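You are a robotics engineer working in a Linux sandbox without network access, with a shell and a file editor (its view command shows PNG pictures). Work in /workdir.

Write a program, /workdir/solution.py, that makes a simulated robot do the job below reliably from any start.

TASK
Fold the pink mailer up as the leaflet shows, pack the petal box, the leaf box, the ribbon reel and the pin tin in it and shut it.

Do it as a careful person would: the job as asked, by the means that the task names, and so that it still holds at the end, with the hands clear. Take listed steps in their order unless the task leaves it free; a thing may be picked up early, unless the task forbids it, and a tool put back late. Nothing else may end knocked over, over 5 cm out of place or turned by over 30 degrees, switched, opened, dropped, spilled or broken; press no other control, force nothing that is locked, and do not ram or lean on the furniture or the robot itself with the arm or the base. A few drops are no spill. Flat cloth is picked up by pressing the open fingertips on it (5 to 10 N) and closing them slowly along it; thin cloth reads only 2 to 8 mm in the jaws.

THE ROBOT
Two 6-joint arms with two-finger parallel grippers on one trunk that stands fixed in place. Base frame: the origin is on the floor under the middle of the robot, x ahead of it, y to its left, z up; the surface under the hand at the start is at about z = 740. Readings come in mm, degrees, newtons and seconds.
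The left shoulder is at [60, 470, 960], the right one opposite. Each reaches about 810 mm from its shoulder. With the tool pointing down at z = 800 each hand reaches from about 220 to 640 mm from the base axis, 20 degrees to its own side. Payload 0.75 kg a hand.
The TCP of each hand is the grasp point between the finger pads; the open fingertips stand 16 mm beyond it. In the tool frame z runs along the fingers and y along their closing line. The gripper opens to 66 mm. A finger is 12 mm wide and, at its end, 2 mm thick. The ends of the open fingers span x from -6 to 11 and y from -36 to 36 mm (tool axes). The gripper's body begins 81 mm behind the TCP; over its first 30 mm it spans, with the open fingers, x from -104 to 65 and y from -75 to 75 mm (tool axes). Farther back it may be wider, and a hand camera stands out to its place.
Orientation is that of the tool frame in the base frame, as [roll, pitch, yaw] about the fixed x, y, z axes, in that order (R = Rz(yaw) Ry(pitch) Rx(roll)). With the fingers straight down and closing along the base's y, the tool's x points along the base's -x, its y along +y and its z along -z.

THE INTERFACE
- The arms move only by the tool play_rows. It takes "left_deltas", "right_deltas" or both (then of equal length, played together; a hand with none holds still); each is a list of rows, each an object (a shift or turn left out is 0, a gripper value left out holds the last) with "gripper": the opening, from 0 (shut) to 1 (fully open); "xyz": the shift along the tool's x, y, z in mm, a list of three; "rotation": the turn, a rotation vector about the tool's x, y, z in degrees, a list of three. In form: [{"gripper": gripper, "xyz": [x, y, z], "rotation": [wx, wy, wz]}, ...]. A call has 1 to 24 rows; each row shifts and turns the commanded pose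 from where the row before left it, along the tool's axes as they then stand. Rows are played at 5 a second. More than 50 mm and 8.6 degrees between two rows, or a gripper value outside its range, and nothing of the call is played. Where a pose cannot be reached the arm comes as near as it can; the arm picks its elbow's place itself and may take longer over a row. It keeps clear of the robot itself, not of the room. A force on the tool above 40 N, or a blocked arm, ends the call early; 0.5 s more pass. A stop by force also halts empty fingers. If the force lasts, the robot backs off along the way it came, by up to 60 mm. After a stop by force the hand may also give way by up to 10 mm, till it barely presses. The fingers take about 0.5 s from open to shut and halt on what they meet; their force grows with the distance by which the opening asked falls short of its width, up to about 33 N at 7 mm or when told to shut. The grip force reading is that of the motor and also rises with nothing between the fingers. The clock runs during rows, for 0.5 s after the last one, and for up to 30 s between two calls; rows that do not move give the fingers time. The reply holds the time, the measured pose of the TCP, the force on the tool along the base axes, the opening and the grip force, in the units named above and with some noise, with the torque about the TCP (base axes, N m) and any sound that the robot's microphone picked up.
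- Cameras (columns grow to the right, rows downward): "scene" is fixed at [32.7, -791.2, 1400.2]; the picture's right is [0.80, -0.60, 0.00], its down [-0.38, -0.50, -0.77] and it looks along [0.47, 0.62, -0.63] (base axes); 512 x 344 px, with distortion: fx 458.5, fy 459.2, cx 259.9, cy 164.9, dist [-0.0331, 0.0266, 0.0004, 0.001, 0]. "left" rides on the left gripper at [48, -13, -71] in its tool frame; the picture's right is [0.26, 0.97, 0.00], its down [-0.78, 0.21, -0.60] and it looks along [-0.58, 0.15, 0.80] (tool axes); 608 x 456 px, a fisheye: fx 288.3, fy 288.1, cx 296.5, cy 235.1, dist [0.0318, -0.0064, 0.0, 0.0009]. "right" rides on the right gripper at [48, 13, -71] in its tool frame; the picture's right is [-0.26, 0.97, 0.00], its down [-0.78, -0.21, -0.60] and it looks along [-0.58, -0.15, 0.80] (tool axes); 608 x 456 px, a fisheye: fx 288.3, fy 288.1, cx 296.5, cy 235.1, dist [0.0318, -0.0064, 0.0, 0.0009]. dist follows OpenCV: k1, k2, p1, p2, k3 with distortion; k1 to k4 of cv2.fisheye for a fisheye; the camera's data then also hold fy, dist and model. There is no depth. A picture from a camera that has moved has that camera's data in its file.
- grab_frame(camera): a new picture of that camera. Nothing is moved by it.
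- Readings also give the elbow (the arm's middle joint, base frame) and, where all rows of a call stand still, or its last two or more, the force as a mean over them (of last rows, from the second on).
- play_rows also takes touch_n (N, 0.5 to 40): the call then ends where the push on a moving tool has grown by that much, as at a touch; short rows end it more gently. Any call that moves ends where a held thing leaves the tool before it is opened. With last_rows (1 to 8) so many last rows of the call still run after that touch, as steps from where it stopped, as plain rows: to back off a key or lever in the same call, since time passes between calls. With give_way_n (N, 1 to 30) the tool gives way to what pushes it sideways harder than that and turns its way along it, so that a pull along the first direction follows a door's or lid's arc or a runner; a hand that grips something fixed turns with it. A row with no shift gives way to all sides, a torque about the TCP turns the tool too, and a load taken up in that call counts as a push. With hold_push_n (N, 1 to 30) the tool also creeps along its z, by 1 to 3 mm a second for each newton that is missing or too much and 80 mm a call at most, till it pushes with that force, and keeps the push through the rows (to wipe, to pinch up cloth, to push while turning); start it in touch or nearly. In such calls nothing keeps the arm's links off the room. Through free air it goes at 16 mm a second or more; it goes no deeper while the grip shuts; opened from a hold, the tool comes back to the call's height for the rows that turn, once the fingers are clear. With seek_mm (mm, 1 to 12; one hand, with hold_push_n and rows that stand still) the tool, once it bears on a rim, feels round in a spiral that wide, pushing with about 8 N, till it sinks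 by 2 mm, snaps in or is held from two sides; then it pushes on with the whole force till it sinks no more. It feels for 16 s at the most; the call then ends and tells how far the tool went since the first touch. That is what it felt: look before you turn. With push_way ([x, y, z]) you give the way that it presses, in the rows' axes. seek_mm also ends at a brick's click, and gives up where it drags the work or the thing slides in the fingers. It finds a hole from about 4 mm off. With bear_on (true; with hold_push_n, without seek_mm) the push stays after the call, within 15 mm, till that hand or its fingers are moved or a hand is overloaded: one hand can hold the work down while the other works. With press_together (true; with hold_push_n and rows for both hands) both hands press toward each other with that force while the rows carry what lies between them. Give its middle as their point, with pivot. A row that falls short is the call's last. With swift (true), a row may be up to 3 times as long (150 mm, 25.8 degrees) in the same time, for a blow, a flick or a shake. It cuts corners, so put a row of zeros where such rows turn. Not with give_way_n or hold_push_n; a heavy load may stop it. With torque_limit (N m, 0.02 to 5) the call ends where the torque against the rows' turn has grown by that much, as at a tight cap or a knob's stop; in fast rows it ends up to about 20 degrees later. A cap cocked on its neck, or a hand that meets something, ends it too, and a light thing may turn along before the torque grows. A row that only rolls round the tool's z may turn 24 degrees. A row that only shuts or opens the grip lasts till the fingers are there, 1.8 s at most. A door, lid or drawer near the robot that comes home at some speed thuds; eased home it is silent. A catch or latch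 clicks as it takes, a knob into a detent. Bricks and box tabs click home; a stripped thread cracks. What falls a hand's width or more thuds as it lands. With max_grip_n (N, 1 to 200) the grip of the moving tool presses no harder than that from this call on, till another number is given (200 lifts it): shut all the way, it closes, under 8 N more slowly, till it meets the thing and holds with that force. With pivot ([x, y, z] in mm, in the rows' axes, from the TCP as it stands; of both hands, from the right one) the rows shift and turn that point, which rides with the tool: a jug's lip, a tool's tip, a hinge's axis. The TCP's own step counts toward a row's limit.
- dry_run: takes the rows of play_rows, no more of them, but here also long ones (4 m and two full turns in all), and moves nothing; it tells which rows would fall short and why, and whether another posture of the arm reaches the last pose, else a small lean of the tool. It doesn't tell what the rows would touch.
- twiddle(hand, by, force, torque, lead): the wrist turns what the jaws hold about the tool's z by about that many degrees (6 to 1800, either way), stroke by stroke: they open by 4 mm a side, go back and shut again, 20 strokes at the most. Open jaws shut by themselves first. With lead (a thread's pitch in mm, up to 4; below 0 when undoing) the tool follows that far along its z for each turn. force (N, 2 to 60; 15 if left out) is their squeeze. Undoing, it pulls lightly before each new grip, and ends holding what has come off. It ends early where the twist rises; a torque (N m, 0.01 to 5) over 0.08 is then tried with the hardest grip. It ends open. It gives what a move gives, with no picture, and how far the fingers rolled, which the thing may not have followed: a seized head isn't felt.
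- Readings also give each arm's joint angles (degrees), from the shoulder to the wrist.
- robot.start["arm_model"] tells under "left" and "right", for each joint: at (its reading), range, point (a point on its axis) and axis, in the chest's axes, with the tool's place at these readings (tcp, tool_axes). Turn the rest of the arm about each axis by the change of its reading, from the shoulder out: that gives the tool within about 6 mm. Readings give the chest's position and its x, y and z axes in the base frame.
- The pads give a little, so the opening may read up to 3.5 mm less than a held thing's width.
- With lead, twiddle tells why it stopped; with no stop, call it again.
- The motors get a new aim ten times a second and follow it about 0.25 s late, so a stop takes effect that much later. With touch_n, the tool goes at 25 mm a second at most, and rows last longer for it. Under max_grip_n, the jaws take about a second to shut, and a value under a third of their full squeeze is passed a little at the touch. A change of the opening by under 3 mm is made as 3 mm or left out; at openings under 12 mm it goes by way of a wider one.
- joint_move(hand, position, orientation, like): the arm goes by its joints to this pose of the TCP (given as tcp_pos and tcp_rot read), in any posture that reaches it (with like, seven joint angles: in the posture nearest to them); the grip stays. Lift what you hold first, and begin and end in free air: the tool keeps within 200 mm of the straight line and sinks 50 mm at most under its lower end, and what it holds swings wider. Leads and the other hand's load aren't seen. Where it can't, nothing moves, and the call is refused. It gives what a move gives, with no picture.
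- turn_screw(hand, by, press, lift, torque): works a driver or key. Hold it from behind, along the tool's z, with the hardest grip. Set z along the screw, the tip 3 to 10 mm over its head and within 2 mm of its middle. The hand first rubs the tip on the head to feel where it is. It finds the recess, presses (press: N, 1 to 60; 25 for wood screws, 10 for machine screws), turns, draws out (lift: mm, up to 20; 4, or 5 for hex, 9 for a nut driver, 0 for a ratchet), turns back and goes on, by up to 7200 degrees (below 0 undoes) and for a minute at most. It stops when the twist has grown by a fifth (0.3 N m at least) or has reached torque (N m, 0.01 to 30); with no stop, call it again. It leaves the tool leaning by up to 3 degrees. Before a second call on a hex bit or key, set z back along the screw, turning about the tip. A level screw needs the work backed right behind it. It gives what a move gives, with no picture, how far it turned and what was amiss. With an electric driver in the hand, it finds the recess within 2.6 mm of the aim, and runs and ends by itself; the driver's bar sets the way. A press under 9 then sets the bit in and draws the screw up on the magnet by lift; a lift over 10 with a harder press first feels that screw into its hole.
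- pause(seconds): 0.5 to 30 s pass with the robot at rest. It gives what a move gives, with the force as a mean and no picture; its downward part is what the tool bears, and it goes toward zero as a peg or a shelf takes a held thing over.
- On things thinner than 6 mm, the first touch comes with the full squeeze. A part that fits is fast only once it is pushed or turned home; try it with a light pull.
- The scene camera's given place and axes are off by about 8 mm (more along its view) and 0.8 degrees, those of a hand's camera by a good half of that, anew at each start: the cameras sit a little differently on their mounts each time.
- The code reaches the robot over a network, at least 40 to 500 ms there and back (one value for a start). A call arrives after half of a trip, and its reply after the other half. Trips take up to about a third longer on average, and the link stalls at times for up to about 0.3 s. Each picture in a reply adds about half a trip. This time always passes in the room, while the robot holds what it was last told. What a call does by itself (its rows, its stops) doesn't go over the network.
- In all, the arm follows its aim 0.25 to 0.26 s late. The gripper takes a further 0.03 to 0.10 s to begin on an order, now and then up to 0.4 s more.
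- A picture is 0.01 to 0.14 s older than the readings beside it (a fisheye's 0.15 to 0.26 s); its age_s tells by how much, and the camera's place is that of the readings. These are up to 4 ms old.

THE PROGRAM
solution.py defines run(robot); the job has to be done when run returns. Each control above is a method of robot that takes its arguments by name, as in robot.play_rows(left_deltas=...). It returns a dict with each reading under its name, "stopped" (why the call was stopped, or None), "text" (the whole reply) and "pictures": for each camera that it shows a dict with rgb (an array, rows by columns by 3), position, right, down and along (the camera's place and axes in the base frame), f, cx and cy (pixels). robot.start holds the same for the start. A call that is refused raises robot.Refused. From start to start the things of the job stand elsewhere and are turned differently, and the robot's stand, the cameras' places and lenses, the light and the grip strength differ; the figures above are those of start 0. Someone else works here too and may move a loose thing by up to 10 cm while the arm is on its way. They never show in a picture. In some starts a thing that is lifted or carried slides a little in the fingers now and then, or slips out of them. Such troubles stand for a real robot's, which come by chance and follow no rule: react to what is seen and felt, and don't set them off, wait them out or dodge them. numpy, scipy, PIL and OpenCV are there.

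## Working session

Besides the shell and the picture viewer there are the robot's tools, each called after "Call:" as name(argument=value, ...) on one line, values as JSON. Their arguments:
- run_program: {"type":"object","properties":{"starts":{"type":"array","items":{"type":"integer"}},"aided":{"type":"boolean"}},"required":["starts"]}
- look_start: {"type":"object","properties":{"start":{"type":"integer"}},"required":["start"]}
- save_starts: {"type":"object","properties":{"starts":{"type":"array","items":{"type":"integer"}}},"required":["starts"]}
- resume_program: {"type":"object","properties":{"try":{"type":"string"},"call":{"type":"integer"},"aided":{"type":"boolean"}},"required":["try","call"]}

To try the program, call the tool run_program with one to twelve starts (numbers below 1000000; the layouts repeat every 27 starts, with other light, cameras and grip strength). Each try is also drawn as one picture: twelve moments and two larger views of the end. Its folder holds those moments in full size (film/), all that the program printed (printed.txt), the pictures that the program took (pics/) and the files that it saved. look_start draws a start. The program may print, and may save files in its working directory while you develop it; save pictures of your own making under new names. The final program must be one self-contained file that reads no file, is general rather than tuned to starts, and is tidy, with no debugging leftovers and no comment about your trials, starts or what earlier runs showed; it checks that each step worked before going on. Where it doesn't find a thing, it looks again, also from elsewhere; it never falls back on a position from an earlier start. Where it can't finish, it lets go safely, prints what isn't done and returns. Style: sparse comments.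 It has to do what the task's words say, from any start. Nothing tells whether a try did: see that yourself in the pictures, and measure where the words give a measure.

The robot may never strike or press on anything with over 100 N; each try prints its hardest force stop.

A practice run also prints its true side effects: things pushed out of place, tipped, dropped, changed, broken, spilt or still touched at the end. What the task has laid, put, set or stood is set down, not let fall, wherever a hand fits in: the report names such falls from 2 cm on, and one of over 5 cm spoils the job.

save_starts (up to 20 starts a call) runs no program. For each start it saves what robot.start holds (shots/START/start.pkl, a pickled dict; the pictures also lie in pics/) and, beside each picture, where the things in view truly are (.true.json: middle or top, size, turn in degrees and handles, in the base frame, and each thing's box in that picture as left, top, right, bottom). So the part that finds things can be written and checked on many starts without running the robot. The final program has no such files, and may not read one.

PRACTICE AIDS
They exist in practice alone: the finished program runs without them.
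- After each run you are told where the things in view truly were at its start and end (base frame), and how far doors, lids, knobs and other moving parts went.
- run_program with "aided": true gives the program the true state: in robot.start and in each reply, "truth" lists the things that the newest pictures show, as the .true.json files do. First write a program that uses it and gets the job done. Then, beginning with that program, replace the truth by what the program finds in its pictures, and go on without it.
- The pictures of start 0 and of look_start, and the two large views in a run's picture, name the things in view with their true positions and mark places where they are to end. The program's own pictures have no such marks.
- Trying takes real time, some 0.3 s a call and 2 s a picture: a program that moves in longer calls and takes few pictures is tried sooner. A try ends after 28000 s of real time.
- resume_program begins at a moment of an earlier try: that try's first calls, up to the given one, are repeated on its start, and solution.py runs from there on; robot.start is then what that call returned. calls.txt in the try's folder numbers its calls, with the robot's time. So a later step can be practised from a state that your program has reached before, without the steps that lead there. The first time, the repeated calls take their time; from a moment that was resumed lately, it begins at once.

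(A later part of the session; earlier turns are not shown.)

```bash
cd /workdir && cat src/c_model.py src/d_calib.py
```

```text
# ---------------------------------------------------------------- the mailer

# The mailer's frame: origin in the middle of the floor, x to the right, y toward the lid, z up.
POSE = ('x', 'y', 'yaw')
CARD = 2.8
HALF_L, HALF_W, EAR_X, WALL_H, LID_L, WING_X = 88.3, 54.5, 85.0, 52.8, 105.4, 77.3


def mirrored(points):
    return [(-x, y) for x, y in reversed(points)]


def make_panels():
    """Name: parent, a point and the axis of its crease, outline on the flat blank, cut edges."""
    notch = [(10.3 * cos(a), -107.7 + 10.3 * sin(a)) for a in (180, 135, 90, 45, 0)]
    flap = [(72.6, 212.7), (72.6, 240), (70.1, 249), (63, 256.9), (52, 260.5)]
    slots = [edge for x in (-81.8, 81.8) for y in (-28.6, 28.6) for edge in (
        [(x - 2.2, y - 10.5), (x - 2.2, y + 10.5)], [(x + 2.2, y + 10.5), (x + 2.2, y - 10.5)],
        [(x + 1.5, y - 11.4), (x - 1.5, y - 11.4)], [(x - 1.5, y + 11.4), (x + 1.5, y + 11.4)])]
    rim = [(-85, -107.7)] + notch + [(85, -107.7)]
    panels = {
        'floor': (None, None, None, [(-88.3, -54.5), (88.3, -54.5), (88.3, 54.5), (-88.3, 54.5)], slots),
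        'front': ('floor', (0, -54.5), -EX, rim + [(85, -54.5), (-85, -54.5)], [rim]),
        'back': ('floor', (0, 54.5), EX, [(-85, 54.5), (85, 54.5), (85, 107.3), (-85, 107.3)], []),
        'lid': ('back', (0, 107.3), EX, [(-77.3, 107.3), (77.3, 107.3), (77.3, 212.7), (-77.3, 212.7)], []),
        'flap': ('lid', (0, 212.7), EX, flap + mirrored(flap), [flap + mirrored(flap)])}
    ear = [(85, 58), (131, 58), (135.5, 62), (135.5, 89.5), (110, 104), (85, 105.4)]
    front_ear = [(x, -y) for x, y in reversed(ear)]
    wing = [(77.3, 108.5), (84, 111), (91.6, 115), (100.1, 122.4), (110, 135), (121, 154), (121.1, 191.5), (77.3, 206.7)]
    outer = [(88.3, -56), (141.4, -56), (141.4, 56), (88.3, 56)]
    inner = [(148.1, -51.7), (199.4, -48.9), (199.4, 48.9), (148.1, 51.7)]
    for name, parent, x, outline, cuts in (
            ('front ear', 'front', 85, front_ear, [front_ear]),
            ('back ear', 'back', 85, ear, [ear]),
            ('wing', 'lid', 77.3, wing, [wing[1:]]),
            ('outer', 'floor', 88.3, outer, [outer[:2], outer[2:]]),
            ('top', 'outer', 141.4, [(141.4, -52), (148.1, -51.7), (148.1, 51.7), (141.4, 52)], []),
            ('inner', 'top', 148.1, inner, [inner[:2] + [(199.4, -41)], [(199.4, -15), (199.4, 15)], [(199.4, 41)] + inner[2:]])):
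        own = parent in ('outer', 'top')
        panels['right ' + name] = ('right ' * own + parent, (x, 0), -EY, outline, cuts)
        panels['left ' + name] = ('left ' * own + parent, (-x, 0), EY, mirrored(outline), [mirrored(c) for c in cuts])
    return panels


def edge_samples(cuts, spacing=4.0):
    points, normals = [], []
    for cut in cuts:
        for a, b in zip(np.array(cut[:-1], float), np.array(cut[1:], float)):
            n, t = max(1, int(norm(b - a) / spacing)), unit(b - a)
            points += [np.r_[a + (b - a) * (i + 0.5) / n, 0] for i in range(n)]
            normals += [vec(t[1], -t[0], 0)] * n
    return np.reshape(points, (-1, 3)), np.reshape(normals, (-1, 3))


PANELS = make_panels()
CREASES = [name for name in PANELS if name != 'floor']
EDGES = {name: edge_samples(panel[4]) for name, panel in PANELS.items()}
FLAT_POINTS, FLAT_NORMALS = (np.concatenate([e[i] for e in EDGES.values()]) for i in (0, 1))


class Mailer:
    def __init__(self, x, y, yaw):
        self.state = dict.fromkeys(CREASES, 0.0)
        self.state.update(x=x, y=y, yaw=yaw)

    def frames(self, **changes):
        """For each panel, the turn and shift that take it from the flat blank to where it is."""
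        s = {**self.state, **changes}
        out = {'floor': (rot_z(s['yaw']), vec(s['x'], s['y'], TABLE + CARD / 2))}
        for name in CREASES:
            parent, point, axis = PANELS[name][:3]
            R, p = out[parent]
            turn, point = rot(axis * s[name]), vec(*point, 0)
            out[name] = R @ turn, p + R @ (point - turn @ point)
        return out

    @property
    def place(self):
        return vec(*(self.state[name] for name in POSE))

    @property
    def R(self):
        return rot_z(self.state['yaw'])

    def at(self, x, y, z=0.0):
        """The world's point for a point in the mailer's frame; z counts from the table."""
        return self.R @ vec(x, y, z) + vec(self.state['x'], self.state['y'], TABLE)

    def local(self, p):
        return (p - self.at(0, 0)) @ self.R

    def hand_pose(self, point, lean, camera):
        return self.at(*point), self.R @ leaning(lean, camera)


# ---------------------------------------------------------------- colours and edges in pictures

TABLE_GREEN = vec(109, 132, 109)


def prepare(camera):
    """Balances the picture by the table's green and sorts its pixels by colour."""
    if hasattr(camera, 'pink'):
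        return
    rgb, gain = camera.rgb.astype(np.float32), np.ones(3, np.float32)
    soft = cv2.blur(rgb, (3, 3))
    for least in (0.012, 0.035):
        pixels = soft[::4, ::4].reshape(-1, 3) * gain
        light = pixels.sum(1)
        table = (pixels[:, 1] - np.maximum(pixels[:, 0], pixels[:, 2]) > least * light) & (light > 150)
        if table.mean() > 0.02:
            gain *= TABLE_GREEN / np.median(pixels[table], 0)
    camera.light = rgb @ gain
    camera.pink = np.maximum(rgb[..., 0] * gain[0] - rgb[..., 1] * gain[1], 0)
    r, g, b = (soft * gain).transpose(2, 0, 1)
    light = r + g + b
    green = (g - np.maximum(r, b) > 0.022 * light + 2.5) & (np.abs(r - b) < 0.1 * light)
    card = (r - g > 0.035 * light + 11) & (g > 0.38 * r) & (b > 0.85 * g)
    red = (g <= 0.38 * r) & (r > 45) & (b < 0.6 * r)
    yellow = (r - b > 0.13 * light) & (g > 0.65 * r) & (g - b > 0.09 * light) & (light > 120)
    blue = (b - r > 0.1 * light) & (b - g > 0.04 * light) & (light > 110)
    plain = ~(green | card | red | yellow | blue)
    dark = plain & (light < 230)
    camera.colours = dict(green=green, card=card, red=red, yellow=yellow, blue=blue, dark=dark, white=plain & (light > 380))
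    camera.hidden = cv2.dilate(cv2.erode(dark.astype(np.uint8), np.ones((9, 9))), np.ones((15, 15)))


def evidence(camera, **weights):
    prepare(camera)
    return sum(camera.colours[name] * np.float32(weight) for name, weight in weights.items())


def across(camera, points, tangents, normals):
    """Where edge points show in the picture, the outward way across the edge there, and whether they can be seen."""
    prepare(camera)
    uv = camera.project(points)
    t = camera.project(points + tangents) - uv
    n = np.stack([t[:, 1], -t[:, 0]], 1) / (np.linalg.norm(t, axis=1)[:, None] + 1e-9)
    n *= np.sign(((camera.project(points + normals) - uv) * n).sum(1))[:, None]
    return uv, n, in_view(camera, uv)


def in_view(camera, uv):
    inside = (uv > 4).all(1) & (uv < camera.size - 5).all(1)
    return inside & (map_coordinates(camera.hidden, uv.T[::-1], order=0, cval=1) == 0)


def find_edges(camera, points, tangents, normals, reach):
    """Searches across each projected edge point for the place where pink ends."""
    uv, n, _ = across(camera, points, tangents, normals)
    s = np.arange(-reach - 4, reach + 4.01, 0.5)
    grid = (uv[:, None] + n[:, None] * s[None, :, None]).transpose(2, 0, 1)[::-1]
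    pink, light = (map_coordinates(image, grid, order=1) for image in (camera.pink, camera.light))
    drop = -gaussian_filter1d(pink, 1.5, axis=1, order=1)
    k = (drop * np.exp(-0.5 * (s / (0.9 * reach)) ** 2))[:, 6:-6].argmax(1) + 6
    i = np.arange(len(points))
    before, peak, after = drop[i, k - 1], drop[i, k], drop[i, k + 1]
    found = uv + n * (s[k] + 0.5 * np.clip((before - after) / (2 * (before - 2 * peak + after) - 1e-9), -1, 1))[:, None]
    ok = (pink[i, k - 5] > 0.06 * light[i, k - 5]) & (peak > 1.5) & (peak >= np.maximum(before, after))
    ok &= np.minimum(pink[i, k + 2], pink[i, k + 5]) < 0.6 * pink[i, k - 5]
    return found, n, ok & in_view(camera, found)


def flat_edges(state):
    R = rot_z(state[2])
    normals = FLAT_NORMALS @ R.T
    return FLAT_POINTS @ R.T + vec(state[0], state[1], TABLE + CARD), np.cross(EZ, normals), normals


def solve(residuals, x, prior, spread, scale, rounds=4):
    """Robust least squares with a Gaussian prior; gives the solution, its residuals and its covariance."""
    x = x.copy()
    for _ in range(rounds):
        r = residuals(x)
        J = np.stack([(residuals(x + 0.02 * e) - r) / 0.02 for e in np.eye(len(x))], 1)
        step = np.zeros(len(x))
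        for _ in range(3):
            w = 1 / (scale ** 2 + (r + J @ step) ** 2)
            H = J.T @ (J * w[:, None]) + np.diag(spread ** -2.0)
            step = -np.linalg.solve(H, J.T @ (w * r) + (x - prior) / spread ** 2)
        x += step
        if np.abs(step).max() < 0.3:
            break
    return x, residuals(x), np.linalg.inv(H)


# ---------------------------------------------------------------- finding the blank, calibrating the arms

def top_view(camera, image, xs, ys, z=TABLE):
    X, Y = np.meshgrid(xs, ys, indexing='ij')
    uv = camera.project(np.stack([X, Y, np.full_like(X, z)], -1)).astype(np.float32)
    return cv2.remap(image, uv[..., 0], uv[..., 1], cv2.INTER_LINEAR)


def match_blank(cameras, yaws, middle, reach, cell=5.0):
    """The place and turn at which the flat blank best covers pink and leaves the table green."""
    half = int(300 / cell)
    xs, ys = (c + cell * np.arange(-half - int(reach / cell), half + int(reach / cell) + 1) for c in middle[:2])
    seen = sum(top_view(c, evidence(c, card=1, green=-1), xs, ys) for c in cameras)
    best = (-np.inf,)
    for yaw in yaws:
        shape = np.zeros((2 * half + 1, 2 * half + 1), np.uint8)
        for panel in PANELS.values():
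            corners = np.array(panel[3]) @ rot_z(yaw)[:2, :2].T / cell + half
            cv2.fillPoly(shape, [np.round(corners[:, ::-1] * 16).astype(np.int32)], 1, shift=4)
        shape = 2.0 * shape - cv2.dilate(shape, np.ones((9, 9)))
        _, score, _, (j, i) = cv2.minMaxLoc(cv2.matchTemplate(seen, shape.astype(np.float32), cv2.TM_CCORR))
        best = max(best, (score * cell ** 2, xs[i + half], ys[j + half], float(yaw)))
    return best[0], vec(*best[1:])


def align_camera(camera, blank):
    """Finds the flat blank's edges in one picture by moving the camera freely until they fit."""
    _, seen = match_blank([camera], blank[2] + np.arange(-18, 19, 2), blank, 60, 4.0)
    turn = rot_z(blank[2] - seen[2])
    p = turn @ (camera.p - vec(*seen[:2], 0)) + vec(*blank[:2], 0)
    R, x = turn @ camera.R, np.zeros(6)
    camera.p, camera.R = p, R
    points, tangents, normals = flat_edges(blank)
    for reach in (30, 20, 12, 8, 5, 3):
        found, n, ok = find_edges(camera, points, tangents, normals, reach)

        def residuals(x):
            camera.p, camera.R = p + x[:3], rot(x[3:]) @ R
            return ((camera.project(points[ok]) - found[ok]) * n[ok]).sum(1)

        if ok.sum() < 50:
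            return False
        x, r, _ = solve(residuals, x, np.zeros(6), vec(15, 15, 15, 4, 4, 4), reach / 6)
    good = np.abs(r) < 1
    keep = np.flatnonzero(ok)[good]
    camera.matches = keep, found[keep], n[keep]
    return good.mean() > 0.8 and good.sum() > 60


def finger_edges(width):
    """Points, tangents and inward points along the open fingers' outlines, in the tool's frame."""
    lines = (((-1.5, 0, 16.1), (-23.0, 5.9, -44.1), np.linspace(0.03, 1, 14)),
             ((8.3, 2.3, 16.1), (16.5, 19.4, -24.1), np.linspace(0.05, 1, 14)),
             ((-1.5, 0, 16.1), (8.3, 0, 16.1), np.linspace(0.2, 0.8, 5)))
    rows = []
    for mirror in (vec(1, 1, 1), vec(1, -1, 1)):
        for a, b, shares in lines:
            a, b, inside = ((vec(*v) + EY * width / 2) * mirror for v in (a, b, (4, 3, -4)))
            t = unit(b - a)
            rows += [(p, t, inside + t * ((p - inside) @ t)) for p in a + (b - a) * shares[:, None]]
    return np.array(rows).transpose(1, 0, 2)


def fit_mount(arm, cameras):
    """Where the hand's camera really sits, from how it sees the hand's own fingers."""
    (p, R), x = arm.mount, np.zeros(6)
    points, tangents, inside = finger_edges(arm.width)
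    camera, i = cameras[0], np.arange(len(points))
    for other in cameras:
        prepare(other)
    light = np.mean([other.light for other in cameras], 0)

    def seen(x, points):
        camera.p, camera.R = p + x[:3], rot(x[3:]) @ R
        return camera.project(points)

    for reach in (50, 40, 25, 15, 8, 4, 3):
        uv = seen(x, points)
        t = seen(x, points + tangents) - uv
        n = np.stack([t[:, 1], -t[:, 0]], 1) / np.linalg.norm(t, axis=1)[:, None]
        n *= np.sign(((uv - seen(x, inside)) * n).sum(1))[:, None]
        s = np.arange(-reach - 3, reach + 3.01, 0.5)
        v = map_coordinates(light, (uv[:, None] + n[:, None] * s[None, :, None]).transpose(2, 0, 1)[::-1], order=1, mode='nearest')
        rise = gaussian_filter1d(v, 1.5, axis=1, order=1)
        k = (rise / (np.roll(v, 5, 1) + 30) * np.exp(-0.5 * (s / reach) ** 2))[:, 6:-6].argmax(1) + 6
        k += np.stack([rise[i, k + j] for j in range(-2, 3)], 1).argmax(1) - 2
        before, peak, after = rise[i, k - 1], rise[i, k], rise[i, k + 1]
        found = uv + n * (s[k] + 0.5 * np.clip((before - after) / (2 * (before - 2 * peak + after) - 1e-9), -1, 1))[:, None]
        x, r, _ = solve(lambda x: ((seen(x, points) - found) * n).sum(1)[peak > 5] / 2, x, np.zeros(6),
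                        vec(4, 4, 5, 0.3, 0.3, 0.3), reach / 10)
    arm.mount = p + x[:3], rot(x[3:]) @ R


def fit_arms(arms, cameras, blank, mounts):
    """Joint offsets, camera mounts and the blank's place from the edges found in all pictures."""
    def residuals(x):
        for arm, mount, own in zip(arms, mounts, (x[3:15], x[15:])):
            arm.offset = own[:6].copy()
            arm.mount = mount[0] + own[6:9], rot(own[9:]) @ mount[1]
        points, out = flat_edges(x[:3])[0], []
        for camera in cameras:
            camera.arm.place_camera(camera, camera.q)
            keep, found, n = camera.matches
            out.append(((camera.project(points[keep]) - found) * n).sum(1) / 6)
        return np.concatenate(out)

    prior = np.r_[blank, np.zeros(24)]
    spread = np.r_[30, 30, 5, [1, 1, 1, 3, 3, 6, 0.3, 0.3, 0.3, 0.25, 0.25, 0.25] * 2]
    x = prior
    for scale in (3, 0.6, 0.2):
        x, r, _ = solve(residuals, x, prior, spread, scale, 6)
    parts = np.split(np.abs(r) * 6, np.cumsum([len(camera.matches[0]) for camera in cameras])[:-1])
    return x[:3], [float(np.median(part)) for part in parts]
```

```bash
cd /workdir && cat src/e_space.py src/f_sight.py src/g_moves.py
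```

```text
# ---------------------------------------------------------------- room for the hands

PLATE_X, PLATE_Z = 185.0, 875.0


def box_corners(xs, ys, zs):
    return np.array([(x, y, z) for x in xs for y in ys for z in zs], float) - TIP


def solid(corners):
    return corners, np.unique(ConvexHull(corners).equations.round(4), axis=0)


FINGER = np.array([(-1.5, 0, 16), (8.3, 0, 16), (-1.5, 2.3, 16), (8.3, 2.3, 16), (-31, 8, -65), (-31, 30, -65),
                   (28, 6, -45), (28, 26, -45), (-31, 8, -81), (28, 8, -81), (-31, 32, -81), (28, 32, -81)]) - TIP
FINGERS = solid(FINGER), solid(FINGER * (1, -1, 1))
CASING = [solid(box_corners(*spans)) for spans in (
    ((-40, 32), (-75, 75), (-81, -125)), ((-122, -40), (-24, 24), (-87, -153)),
    ((32, 67), (-28, 28), (-78, -112)), ((-42, 42), (-45, 45), (-125, -235)))]


def casing_points():
    steps = np.linspace(0, 1, 6)
    weights = np.array([[a * b * c for a in (1 - u, u) for b in (1 - v, v) for c in (1 - w, w)]
                        for u in steps for v in steps for w in steps if {u, v, w} & {0, 1}])
    return np.concatenate([weights @ corners for corners, _ in CASING])


CASING_POINTS = casing_points()


def hand_points(pose, width):
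    finger = np.concatenate([FINGER, (FINGER[:4] + FINGER[8:]) / 2, (3 * FINGER[:4] + FINGER[8:]) / 4]) + EY * width / 2
    return np.concatenate([CASING_POINTS, finger, finger * (1, -1, 1)]) @ pose[1].T + pose[0]


def gaps(pose, width, points):
    """About how far the points are from the fingers and from the rest of the hand."""
    local = (points - pose[0]) @ pose[1]
    local = local[np.abs(local - (0, 0, -120)).max(1) < 170]

    def gap(planes, points):
        return (points @ planes[:, :3].T + planes[:, 3]).max(1).min(initial=50)

    return (min(gap(planes, local - EY * s * width / 2) for (_, planes), s in zip(FINGERS, (1, -1))),
            min(gap(planes, local) for _, planes in CASING))


def panel_points(outline, spacing=8.0):
    outline = np.array(outline, np.float32)
    low, high = outline.min(0), outline.max(0)
    grid = [(x, y) for x in np.arange(low[0] + 3, high[0], spacing) for y in np.arange(low[1] + 3, high[1], spacing)]
    inside = [(x, y, 0) for x, y in grid if cv2.pointPolygonTest(outline, (float(x), float(y)), False) > 0]
    return np.concatenate([inside, edge_samples([list(outline) + [outline[0]]], spacing / 2)[0]])


SURFACES = {name: panel_points(panel[3]) for name, panel in PANELS.items()}


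def mailer_points(mailer, without=(), **changes):
    return np.concatenate([SURFACES[name] @ R.T + p for name, (R, p) in mailer.frames(**changes).items() if name not in without])


def plate_gap(arm, q, width):
    p, R = forward(arm.hand, q)
    points = hand_points((p + R @ TIP, R), width)
    return np.maximum(points[:, 0] - PLATE_X, points[:, 2] - PLATE_Z).min()


# ---------------------------------------------------------------- following the mailer in pictures

RASTER = vec(-210, -115)


def lineage(name):
    return [name] + lineage(PANELS[name][0]) if name else []


def panel_rims(name):
    """Points and outward normals all round a panel, and which of them lie on a cut edge."""
    outline, (cut, normals) = PANELS[name][3], EDGES[name]
    points, outward = edge_samples([outline + outline[:1]])
    rest = np.array([np.linalg.norm(cut - p, axis=1).min(initial=9) > 2.5 for p in points])
    return np.r_[cut, points[rest]], np.r_[normals, outward[rest]], np.arange(len(cut) + rest.sum()) < len(cut)


def panel_raster():
    labels = np.zeros((420, 385), np.uint8)
    for k, panel in enumerate(PANELS.values()):
        cv2.fillPoly(labels, [np.round((np.array(panel[3]) - RASTER)[:, ::-1]).astype(np.int32)], k + 1)
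    return labels


def outline_points(outline):
    pairs = zip(np.array(outline, float), np.roll(outline, -1, 0))
    return np.array([np.r_[a + (b - a) * t, 0] for a, b in pairs for t in np.linspace(0, 1, 2 + int(norm(b - a) / 25))[:-1]])


RIMS = [panel_rims(name) for name in PANELS]
OWNERS = np.concatenate([[k] * len(rim[0]) for k, rim in enumerate(RIMS)])
CUT = np.concatenate([rim[2] for rim in RIMS])
LABELS = panel_raster()
OUTLINES = [outline_points(panel[3]) for panel in PANELS.values()]
MOVED_BY = {name: np.array([name in lineage(other) for other in PANELS]) for name in CREASES}


def first_hit(frames, origin, points):
    """For the rays to the points, the share of the way at which each first meets the card."""
    nearest = np.full(len(points), np.inf)
    for k, (R, p) in enumerate(frames.values()):
        o, v = (origin - p) @ R, (points - origin) @ R
        t = -o[2] / (v[:, 2] + 1e-9)
        i, j = np.clip(o[:2] + v[:, :2] * t[:, None] - RASTER + 0.5, 0, vec(*LABELS.shape) - 1).astype(int).T
        nearest = np.where((LABELS[i, j] == k + 1) & (t > 0), np.minimum(nearest, t), nearest)
    return nearest


def visible_edges(frames, camera, panels=None):
    """The cut edges and the outline of the mailer that the camera should see, and the panel of each point."""
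    rims = [(points @ R.T + p, normals @ R.T, np.tile(R[:, 2] * np.sign((camera.p - p) @ R[:, 2]), (len(points), 1)))
            for (R, p), (points, normals, _) in zip(frames.values(), RIMS)]
    use = np.ones(len(OWNERS), bool) if panels is None else panels[OWNERS]
    points, normals, faces = (np.concatenate(part)[use] for part in zip(*rims))
    tangents, sight = np.cross(faces, normals), points - camera.p
    sight /= np.linalg.norm(sight, axis=1)[:, None]
    out = np.cross(tangents, sight)
    slant = np.linalg.norm(out, axis=1)
    out *= (np.sign((out * normals).sum(1)) / (slant + 1e-9))[:, None]
    edges = points + np.where(CUT[use, None], faces, out) * CARD / 2
    inner, outer = np.split(first_hit(frames, camera.p, np.r_[points + faces * 1.6 - normals * 2, edges + out * 3]), 2)
    keep = (inner > 1) & (slant > 0.3) & np.where(CUT[use], outer > 0.985, np.isinf(outer))
    return edges[keep], tangents[keep], out[keep], OWNERS[use][keep]


def overlap(frames, camera):
    """How well the mailer's shape covers pink and nothing else, in pixels."""
    if not hasattr(camera, 'shape'):
        camera.shape = cv2.resize(evidence(camera, card=1, green=-1, white=-0.5), None, None, 0.5, 0.5, cv2.INTER_AREA)
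    mask = np.zeros(camera.shape.shape, np.uint8)
    points = np.concatenate([outline @ R.T + p for outline, (R, p) in zip(OUTLINES, frames.values())])
    corners = np.round((camera.project(points) - 0.5) * 8).astype(np.int32)
    for polygon in np.split(corners, np.cumsum([len(outline) for outline in OUTLINES])[:-1]):
        cv2.fillPoly(mask, [polygon], 1, shift=4)
    return 4 * float(camera.shape[mask > 0].sum())


def edge_match(frames, camera, panels):
    """The length, in pixels, along which the panels' edges lie where pink ends."""
    if not hasattr(camera, 'smooth'):
        camera.smooth = cv2.GaussianBlur(camera.pink, (0, 0), 0.8)
    points, tangents, normals, _ = visible_edges(frames, camera, panels)
    uv, n, seen = across(camera, points, tangents, normals)
    pink = np.array([map_coordinates(camera.smooth, (uv + n * s).T[::-1], order=1) for s in (-3, 0.5, 2, 3.5)])
    drop = np.clip((pink[0] - pink[1:].min(0)) / (pink[0] + 15), 0, 0.5) * 2
    length = np.linalg.norm(camera.project(points + tangents * 4) - uv, axis=1)
    return float(((drop - 0.3) * length)[seen].sum())


def scan(mailer, name, prior, spread, values, score):
    low, high = (-np.inf, np.inf) if name in POSE else (-75, 135) if name.endswith(('ear', 'lid')) else (-8, 135)
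    values = np.unique(np.clip(values, low, high))
    merit = [score(mailer.frames(**{name: value})) - 60 * ((value - prior) / spread) ** 2 for value in values]
    mailer.state[name] = float(values[int(np.argmax(merit))])


def refine(mailer, cameras, prior, spreads, reaches):
    """Fits the mailer and, within their play, the cameras to the edges. Gives the share of edges that fit."""
    names = list(spreads)
    spread = np.concatenate([[spreads[name] for name in names]] + [camera.play for camera in cameras])
    for reach in reaches:
        frames, rows, misses, seen = mailer.frames(), [], [], []
        for i, camera in enumerate(cameras):
            points, tangents, normals, owners = visible_edges(frames, camera)
            found, n, ok = find_edges(camera, points, tangents, normals, reach)
            uv = camera.project(points)
            g = np.stack([((camera.project(points + e) - uv) * n).sum(1) for e in np.eye(3)], 1)
            J = np.zeros((len(points), len(spread)))
            for k, name in enumerate(names):
                if name in ('x', 'y'):
                    J[:, k] = g[:, POSE.index(name)]
                    continue
                parent, point, axis = ('floor', (0, 0), EZ) if name == 'yaw' else PANELS[name][:3]
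                R, p = frames[parent]
                J[:, k] = np.cross(points - R @ vec(*point, 0) - p, g) @ R @ axis * np.pi / 180
                J[:, k] *= name == 'yaw' or MOVED_BY[name][owners]
            J[:, len(names) + 6 * i:][:, :6] = -np.c_[g, np.cross(points - camera.p, g) * np.pi / 180]
            rows.append(J[ok])
            misses.append(((uv - found) * n).sum(1)[ok])
            seen.append((owners[in_view(camera, uv) | ok], owners[ok]))
        J, r = np.concatenate(rows), np.concatenate(misses)
        x = np.concatenate([[mailer.state[name] - prior[name] for name in names]] + [camera.slip for camera in cameras])
        step = np.zeros(len(x))
        for scale in np.geomspace(reach / 2, max(0.7, reach / 8), 5):
            w = 0.3 / (scale ** 2 + (r + J @ step) ** 2) ** 2 * scale ** 2
            H = J.T @ (J * w[:, None]) + np.diag(spread ** -2.0)
            step = -np.linalg.solve(H, J.T @ (w * r) + x / spread ** 2)
        for name, change in zip(names, step):
            mailer.state[name] += change
        for camera, change in zip(cameras, step[len(names):].reshape(-1, 6)):
            camera.slip, camera.p, camera.R = camera.slip + change, camera.p + change[:3], rot(change[3:]) @ camera.R
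    due, found = (np.concatenate(part) for part in zip(*seen))
    fitting = found[np.abs(r + J @ step) < 1.5]
    doubt = dict(zip(names, np.sqrt(np.diag(np.linalg.inv(H)))))
    for name in names[3:]:
        if MOVED_BY[name][fitting].sum() < max(5, 0.3 * MOVED_BY[name][due].sum()):
            doubt[name] = spreads[name]
    return len(fitting) / (len(due) + 20), doubt


def track(mailer, cameras, spreads):
    """Updates the mailer's place and angles, each believed to within its spread. Gives the fit and the new spreads."""
    prior, spreads = dict(mailer.state), {name: spreads[name] for name in POSE + tuple(CREASES) if spreads[name]}
    loose = [name for name in spreads if spreads[name] >= (2 if name in POSE else 7)]

    def cover(frames):
        return sum(overlap(frames, camera) for camera in cameras)

    for width, count in ((2.4, 13), (1.5, 11), (0.5, 7), (0.2, 5)):
        for name in loose:
            values = mailer.state[name] + spreads[name] * np.linspace(-width, width, count)
            scan(mailer, name, prior[name], spreads[name], values, cover)
    refine(mailer, cameras, prior, spreads, (14, 9, 6))
    hinges = [name for name in loose if name not in POSE]
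    for _ in range(2):
        for name in hinges:
            values = mailer.state[name] + np.arange(-200, 200, 2.5)
            values = values[(np.abs(values - prior[name]) < 2.8 * spreads[name]) | (values == mailer.state[name])]
            scan(mailer, name, prior[name], spreads[name], values,
                 lambda frames: cover(frames) + 8 * sum(edge_match(frames, camera, MOVED_BY[name]) for camera in cameras))
        fit, doubt = refine(mailer, cameras, prior, spreads, (7, 4, 3))
        if all(doubt[name] < 4 for name in hinges):
            break
    return fit, doubt


# ---------------------------------------------------------------- the table and the things on it

CELL = 10.0
GRID_X, GRID_Y = np.arange(60, 901, CELL), np.arange(-640, 641, CELL)
GRID = np.stack(np.meshgrid(GRID_X, GRID_Y, indexing='ij'), -1)


def disc(radius):
    span = np.arange(-int(radius), int(radius) + 1)
    return (np.hypot(*np.meshgrid(span, span)) <= radius).astype(np.uint8)


def footprint(mailer):
    mask = np.zeros(GRID.shape[:2], np.uint8)
    for outline, (R, p) in zip(OUTLINES, mailer.frames().values()):
        cells = ((outline @ R.T + p)[:, :2] - GRID[0, 0]) / CELL
        cv2.fillPoly(mask, [np.round(cells[:, ::-1] * 16).astype(np.int32)], 1, shift=4)
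    return mask


class Table:
    """Where the table top is open, where its near edge runs and how far back it is clear of the leaflet."""

    def __init__(self, cameras, mailer):
        green = [top_view(c, cv2.blur(evidence(c, green=1), (5, 5)), GRID_X, GRID_Y) > 0.7 for c in cameras]
        bare = cv2.morphologyEx(np.any(green, 0).astype(np.uint8), cv2.MORPH_OPEN, np.ones((3, 3)))
        self.open = cv2.morphologyEx(bare | footprint(mailer), cv2.MORPH_CLOSE, disc(5), borderValue=0)
        near = np.abs(GRID_Y) < 400
        self.edge = float(np.percentile(GRID_X[bare.argmax(0)][near & bare.any(0)], 30))
        beyond = (GRID_X > self.edge + 220)[:, None] & (self.open == 0)
        seen = self.open[np.searchsorted(GRID_X, self.edge + 220)] > 0
        if seen.sum() < 30:
            raise Failed('the table is not to be seen')
        ends = np.interp(GRID_Y, GRID_Y[seen], np.where(beyond.any(0), GRID_X[beyond.argmax(0)], GRID_X[-1])[seen])
        self.ends = cv2.erode(ends[None].astype(np.float32), np.ones((1, 5)))[0] - CELL / 2

    def room_behind(self, points):
        """The leaflet leans back, so that there is more room higher up."""
        return (np.interp(points[:, 1], GRID_Y, self.ends) + 0.55 * (points[:, 2] - TABLE) - points[:, 0]).min()


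class Thing:
    def __init__(self, name, colour, length, width, height):
        self.name, self.colour, self.length, self.width, self.height = name, colour, length, width, height
        self.round = length == width
        self.place, self.base = None, 0.0
        rim = [(cos(a), sin(a)) for a in range(0, 360, 15)] if self.round else [(1, 1), (-1, 1), (-1, -1), (1, -1)]
        self.rim = np.array(rim) * (length / 2, width / 2)
        self.shape = np.array([(x, y, z) for z in (0, height) for x, y in self.rim])

    def middle(self, height=0.0):
        return vec(*self.place[:2], TABLE + self.base + height)

    def corners(self, place, scale=1.0):
        return self.shape * (scale, scale, 1) @ rot_z(place[2]).T + vec(*place[:2], TABLE + self.base)

    def points(self):
        rim = edge_samples([list(self.rim) + [self.rim[0]]])[0] @ rot_z(self.place[2]).T
        return np.concatenate([rim + self.middle(z) for z in (2, self.height / 2, self.height)])

    def mask(self, camera, place, scale=1.0):
        mask = np.zeros(camera.rgb.shape[:2], np.uint8)
        corners = np.round(camera.project(self.corners(place, scale)) * 16).astype(np.int32)
        return cv2.fillConvexPoly(mask, cv2.convexHull(corners), 1, shift=4)

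    def fit(self, camera, start):
        """Fits the thing's outline to one picture. Gives its place and how sure that is, from 0 to 1."""
        others = dict(red=0.0, yellow=0.0, blue=0.0, white=0.0 if self.base > 9 else 0.5)
        if self.base > 9:
            others.update(red=-0.7, yellow=-0.7)
        image = evidence(camera, **{'green': -1, 'card': -0.6, **others, self.colour: 1})

        def score(place):
            return cv2.sumElems(image * self.mask(camera, place))[0]

        turns = [0] if self.round else range(0, 180, 15)
        place = max((start + vec(x, y, turn) for turn in turns for x in (-12, 0, 12) for y in (-12, 0, 12)), key=score)
        best = score(place)
        for step in (6, 3, 1.5, 0.7):
            for _ in range(8):
                trials = [place + way * sign * step for way in (EX, EY, EZ * 1.5)[:3 - self.round] for sign in (1, -1)]
                scores = [score(trial) for trial in trials]
                if max(scores) <= best:
                    break
                best, place = max(scores), trials[int(np.argmax(scores))]
        inside = self.mask(camera, place) > 0
        around = (self.mask(camera, place, 1.5) > 0) & (self.mask(camera, place, 1.2) == 0)
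        uv = camera.project(self.corners(place))
        if inside.sum() < 60 or (uv < -15).any() or (uv > camera.size + 15).any():
            return place, 0.0
        own, green = camera.colours[self.colour], camera.colours['green']
        filled = (image[inside] > 0).mean() + 0.5 * (~green[inside] & (image[inside] <= 0)).mean() - green[inside].mean()
        return place, float(min(1, own[inside].mean() * 6) * (filled - 2 * own[around].mean()))

    def guesses(self, camera, allowed):
        """The likeliest places of the thing in one picture."""
        cell = CELL / 2
        xs, ys = np.arange(GRID_X[0], GRID_X[-1] + 1, cell), np.arange(GRID_Y[0], GRID_Y[-1] + 1, cell)
        own = top_view(camera, evidence(camera, **{self.colour: 1}), xs, ys, TABLE + self.base + self.height)
        ring = disc(13) - np.pad(disc(10), 3)
        merit = cv2.filter2D(own, -1, disc(4) / disc(4).sum()) - 3 * cv2.filter2D(own, -1, ring / ring.sum())
        merit = merit[::2, ::2] * allowed
        for _ in range(2):
            peak = np.unravel_index(merit.argmax(), merit.shape)
            if merit[peak] > 0.12:
                yield vec(*GRID[peak], 0)
            merit[np.linalg.norm(GRID - GRID[peak], axis=-1) < 60] = 0


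# ---------------------------------------------------------------- moving about and looking

DOWN = frame(-EZ, x=-EX)
NO_PUSH = np.zeros(3)

# For the left hand: the fingertips' place from the mailer, the wrist's lean and the side of the camera.
VIEWS = (((-25, 130, 135), (0, 25), (-1, 0)), ((0, 140, 110), (0, 38), (0, 1)), ((-90, 120, 130), (-15, 25), (-1, 1)),
         ((-60, 60, 160), (0, 15), (-1, 0)), ((-10, 200, 150), (0, 35), (0, 1)), ((-70, 170, 190), (-10, 25), (-1, 1)),
         ((-60, 100, 230), (0, 15), (-1, 0)))


class Bench:
    """What is known of the mailer, the things and the table, and the hands' ways among them."""

    def __init__(self, robot):
        self.body = Body(robot)
        self.arms = self.left, self.right = self.body.left, self.body.right
        self.mailer = self.table = self.holder = None
        self.doubt = dict.fromkeys(POSE + tuple(CREASES), 0.0)
        self.things = [Thing('petal box', 'red', 70, 48, 18), Thing('leaf box', 'yellow', 66, 36, 17),
                       Thing('ribbon reel', 'blue', 50, 50, 18), Thing('pin tin', 'white', 43, 43, 17)]

    def other(self, arm):
        return self.right if arm is self.left else self.left

    def obstacles(self, arm):
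        other = self.other(arm)
        return mailer_points(self.mailer), hand_points(other.pose(), other.width)

    def room(self, arm, q, width, obstacles):
        """The hand's room beyond the margin it needs from the mailer, the other hand, the table, the trunk and the leaflet."""
        pose = arm.pose_at(q)
        points = hand_points(pose, width)
        return vec(min(gaps(pose, width, obstacles[0])) - 10, min(gaps(pose, width, obstacles[1])) - 20,
                   points[:, 2].min() - TABLE - 30, plate_gap(arm, q, width) - 5, self.table.room_behind(points) - 15)

    def home(self, arm):
        return arm.joints_for(vec(310, 370 * arm.side, 950), DOWN)

    def route(self, arm, goal, width):
        """Postures to swing through on the way to the goal."""
        obstacles, start, width = self.obstacles(arm), arm.aim, max(width, arm.width)
        need = np.minimum(0, np.minimum(*(self.room(arm, q, width, obstacles) for q in (start, goal)))) - 1

        def clear(a, b):
            shares = np.linspace(0, 1, 3 + int(np.abs(b - a).max() / 3))[1:-1]
            return all((self.room(arm, a + (b - a) * t, width, obstacles) >= need).all() for t in shares)

        def exits(q):
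            p, R = arm.pose_at(q)
            found = [arm.joints_for(p + shift, R, q) for shift in (
                EZ * 50, -R[:, 2] * 70 + EZ * 20, vec(0, 90 * arm.side, 70), vec(-20, 170 * arm.side, 90), EZ * 150)]
            return [[]] + [[f] for f in found if f is not None and clear(q, f)]

        if clear(start, goal):
            return [goal]
        outs, ins = exits(start), exits(goal)
        for via in ([], [self.home(arm)]):
            for a, b in sorted(((a, b) for a in range(len(outs)) for b in range(len(ins))), key=sum):
                middle = ([start] + outs[a])[-1:] + via + (ins[b] + [goal])[:1]
                if all(clear(u, v) for u, v in zip(middle, middle[1:])):
                    return outs[a] + via + ins[b] + [goal]
        raise Failed(f'the {arm.hand} hand finds no clear way')

    def swing(self, arm, goal, grip=None):
        grip = arm.grip if grip is None else grip
        if arm.adrift:
            self.body.jump(arm, arm.q - arm.sag(arm.q))
        for q in self.route(arm, goal, grip):
            self.body.play({arm: arm.swing(q, 200, grip)}, rest=int(q is goal), free=True)

    def travel(self, arm, p, R, grip=None):
        q = arm.joints_for(p, R)
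        if q is None:
            raise Failed(f'the {arm.hand} arm cannot reach {np.round(p)}')
        self.swing(arm, q, grip)

    def park(self, arm):
        self.swing(arm, self.home(arm))

    def approach(self, arm, pose, far, near, grip, within=1.5):
        """Brings the fingertips by way of a far to a near offset from the pose, and lets them come to rest there."""
        self.travel(arm, pose[0] + far, pose[1], grip)
        self.body.move(arm, pose[0] + near, free=True)
        self.body.settle(arm, within=within)

    def press(self, arm, p, R, force):
        """Sets the shut fingertips on a point and leans on it."""
        self.approach(arm, (p, R), EZ * 45, EZ * 8, 0, 2)
        self.body.move(arm, p - EZ, speed=25, push=-3 * EZ)
        self.body.stay(arm, 3, push=-force * EZ)

    def let_go(self, arm, grip, shift=None, back=60):
        """Ends the push, opens the fingers and draws them away, if not told otherwise along themselves."""
        arm.lever = 0.0
        if self.holder is arm:
            self.holder = None
        self.body.stay(arm, 2, push=NO_PUSH)
        if grip != arm.grip:
            self.body.stay(arm, 3, grip=grip, max_grip_n=200)
        p, R = arm.target()
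        self.body.move(arm, p + (-R[:, 2] * back if shift is None else shift), speed=80)

    def back_off(self):
        """Frees both hands from whatever they were at."""
        for arm in self.arms:
            p, R = arm.target()
            if p[2] < TABLE + 200 and self.room(arm, arm.aim, arm.width, self.obstacles(arm))[:3].min() < 15:
                for shift in (-R[:, 2] * 70, EZ * 70, -R[:, 2] * 30):
                    if arm.joints_for(p + shift, R, arm.aim) is not None:
                        self.let_go(arm, min(OPEN, arm.width + 20), shift)
                        break
        self.holder = None

    def expect(self, angles=None, shift=5, turn=2.5):
        """Notes how far the mailer may have moved, and for each crease named its likely angle and a spread."""
        for name, spread in zip(POSE, (shift, shift, turn)):
            self.doubt[name] = max(self.doubt[name], spread)
        for name, (angle, spread) in (angles or {}).items():
            self.doubt[name] = spread
            if angle is not None:
                self.mailer.state[name] = angle

    def views(self, arm, focus):
        flip, obstacles = vec(1, arm.side, 1), self.obstacles(arm)
        for offset, lean, camera in VIEWS:
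            q = arm.joints_for(focus + vec(*offset) * flip, leaning(lean * flip[:2], camera * flip[:2]))
            if q is not None and self.room(arm, q, OPEN, obstacles).min() > 0:
                yield q

    def study(self, cameras, prior, spreads):
        self.mailer.state.update(prior)
        for camera in cameras:
            camera.arm.place_camera(camera, camera.q)
        return (*track(self.mailer, cameras, spreads), dict(self.mailer.state))

    def look(self, arm, *wanted, focus=(0, 0)):
        """Takes pictures from one place after another until the mailer's place and the wanted angles are sure."""
        prior, cameras, best = dict(self.mailer.state), [], (0.0,)
        spreads = {name: spread and max(spread, 3 if name in ('x', 'y') else 1.5) for name, spread in self.doubt.items()}
        wide = {name: 35 if name in ('x', 'y') else 12 if name == 'yaw' else spread and max(12, 1.5 * spread)
                for name, spread in spreads.items()}
        for q in list(self.views(arm, self.mailer.at(*focus))):
            self.swing(arm, q, OPEN)
            cameras = cameras[-2:] + [self.body.picture(arm.hand)]
            best = self.study(cameras, prior, spreads)
            if best[0] < 0.45:
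                best = max(best, self.study(cameras, prior, wide), key=lambda result: result[0])
            self.mailer.state.update(best[2] if best[0] > 0.33 else prior)
            if best[0] > 0.45 and all(best[1][name] < 2.5 for name in POSE + wanted if name in best[1]):
                break
        if best[0] <= 0.33:
            raise Failed('the mailer is not to be seen where it should be')
        self.doubt.update(best[1])

    def until(self, what, done, action, tries=4):
        """Repeats an action until it has had its effect."""
        for _ in range(tries):
            if done():
                return
            try:
                action()
            except Failed as failure:
                print(f'While trying to {what}: {failure}.')
                self.back_off()
                self.expect({name: (None, 30) for name in CREASES if self.doubt[name]}, 25, 10)
                for arm in self.arms:
                    self.park(arm)
                for arm in self.arms:
                    self.look(arm)
                    self.park(arm)
        if not done():
            raise Failed(f'could not {what}')
```

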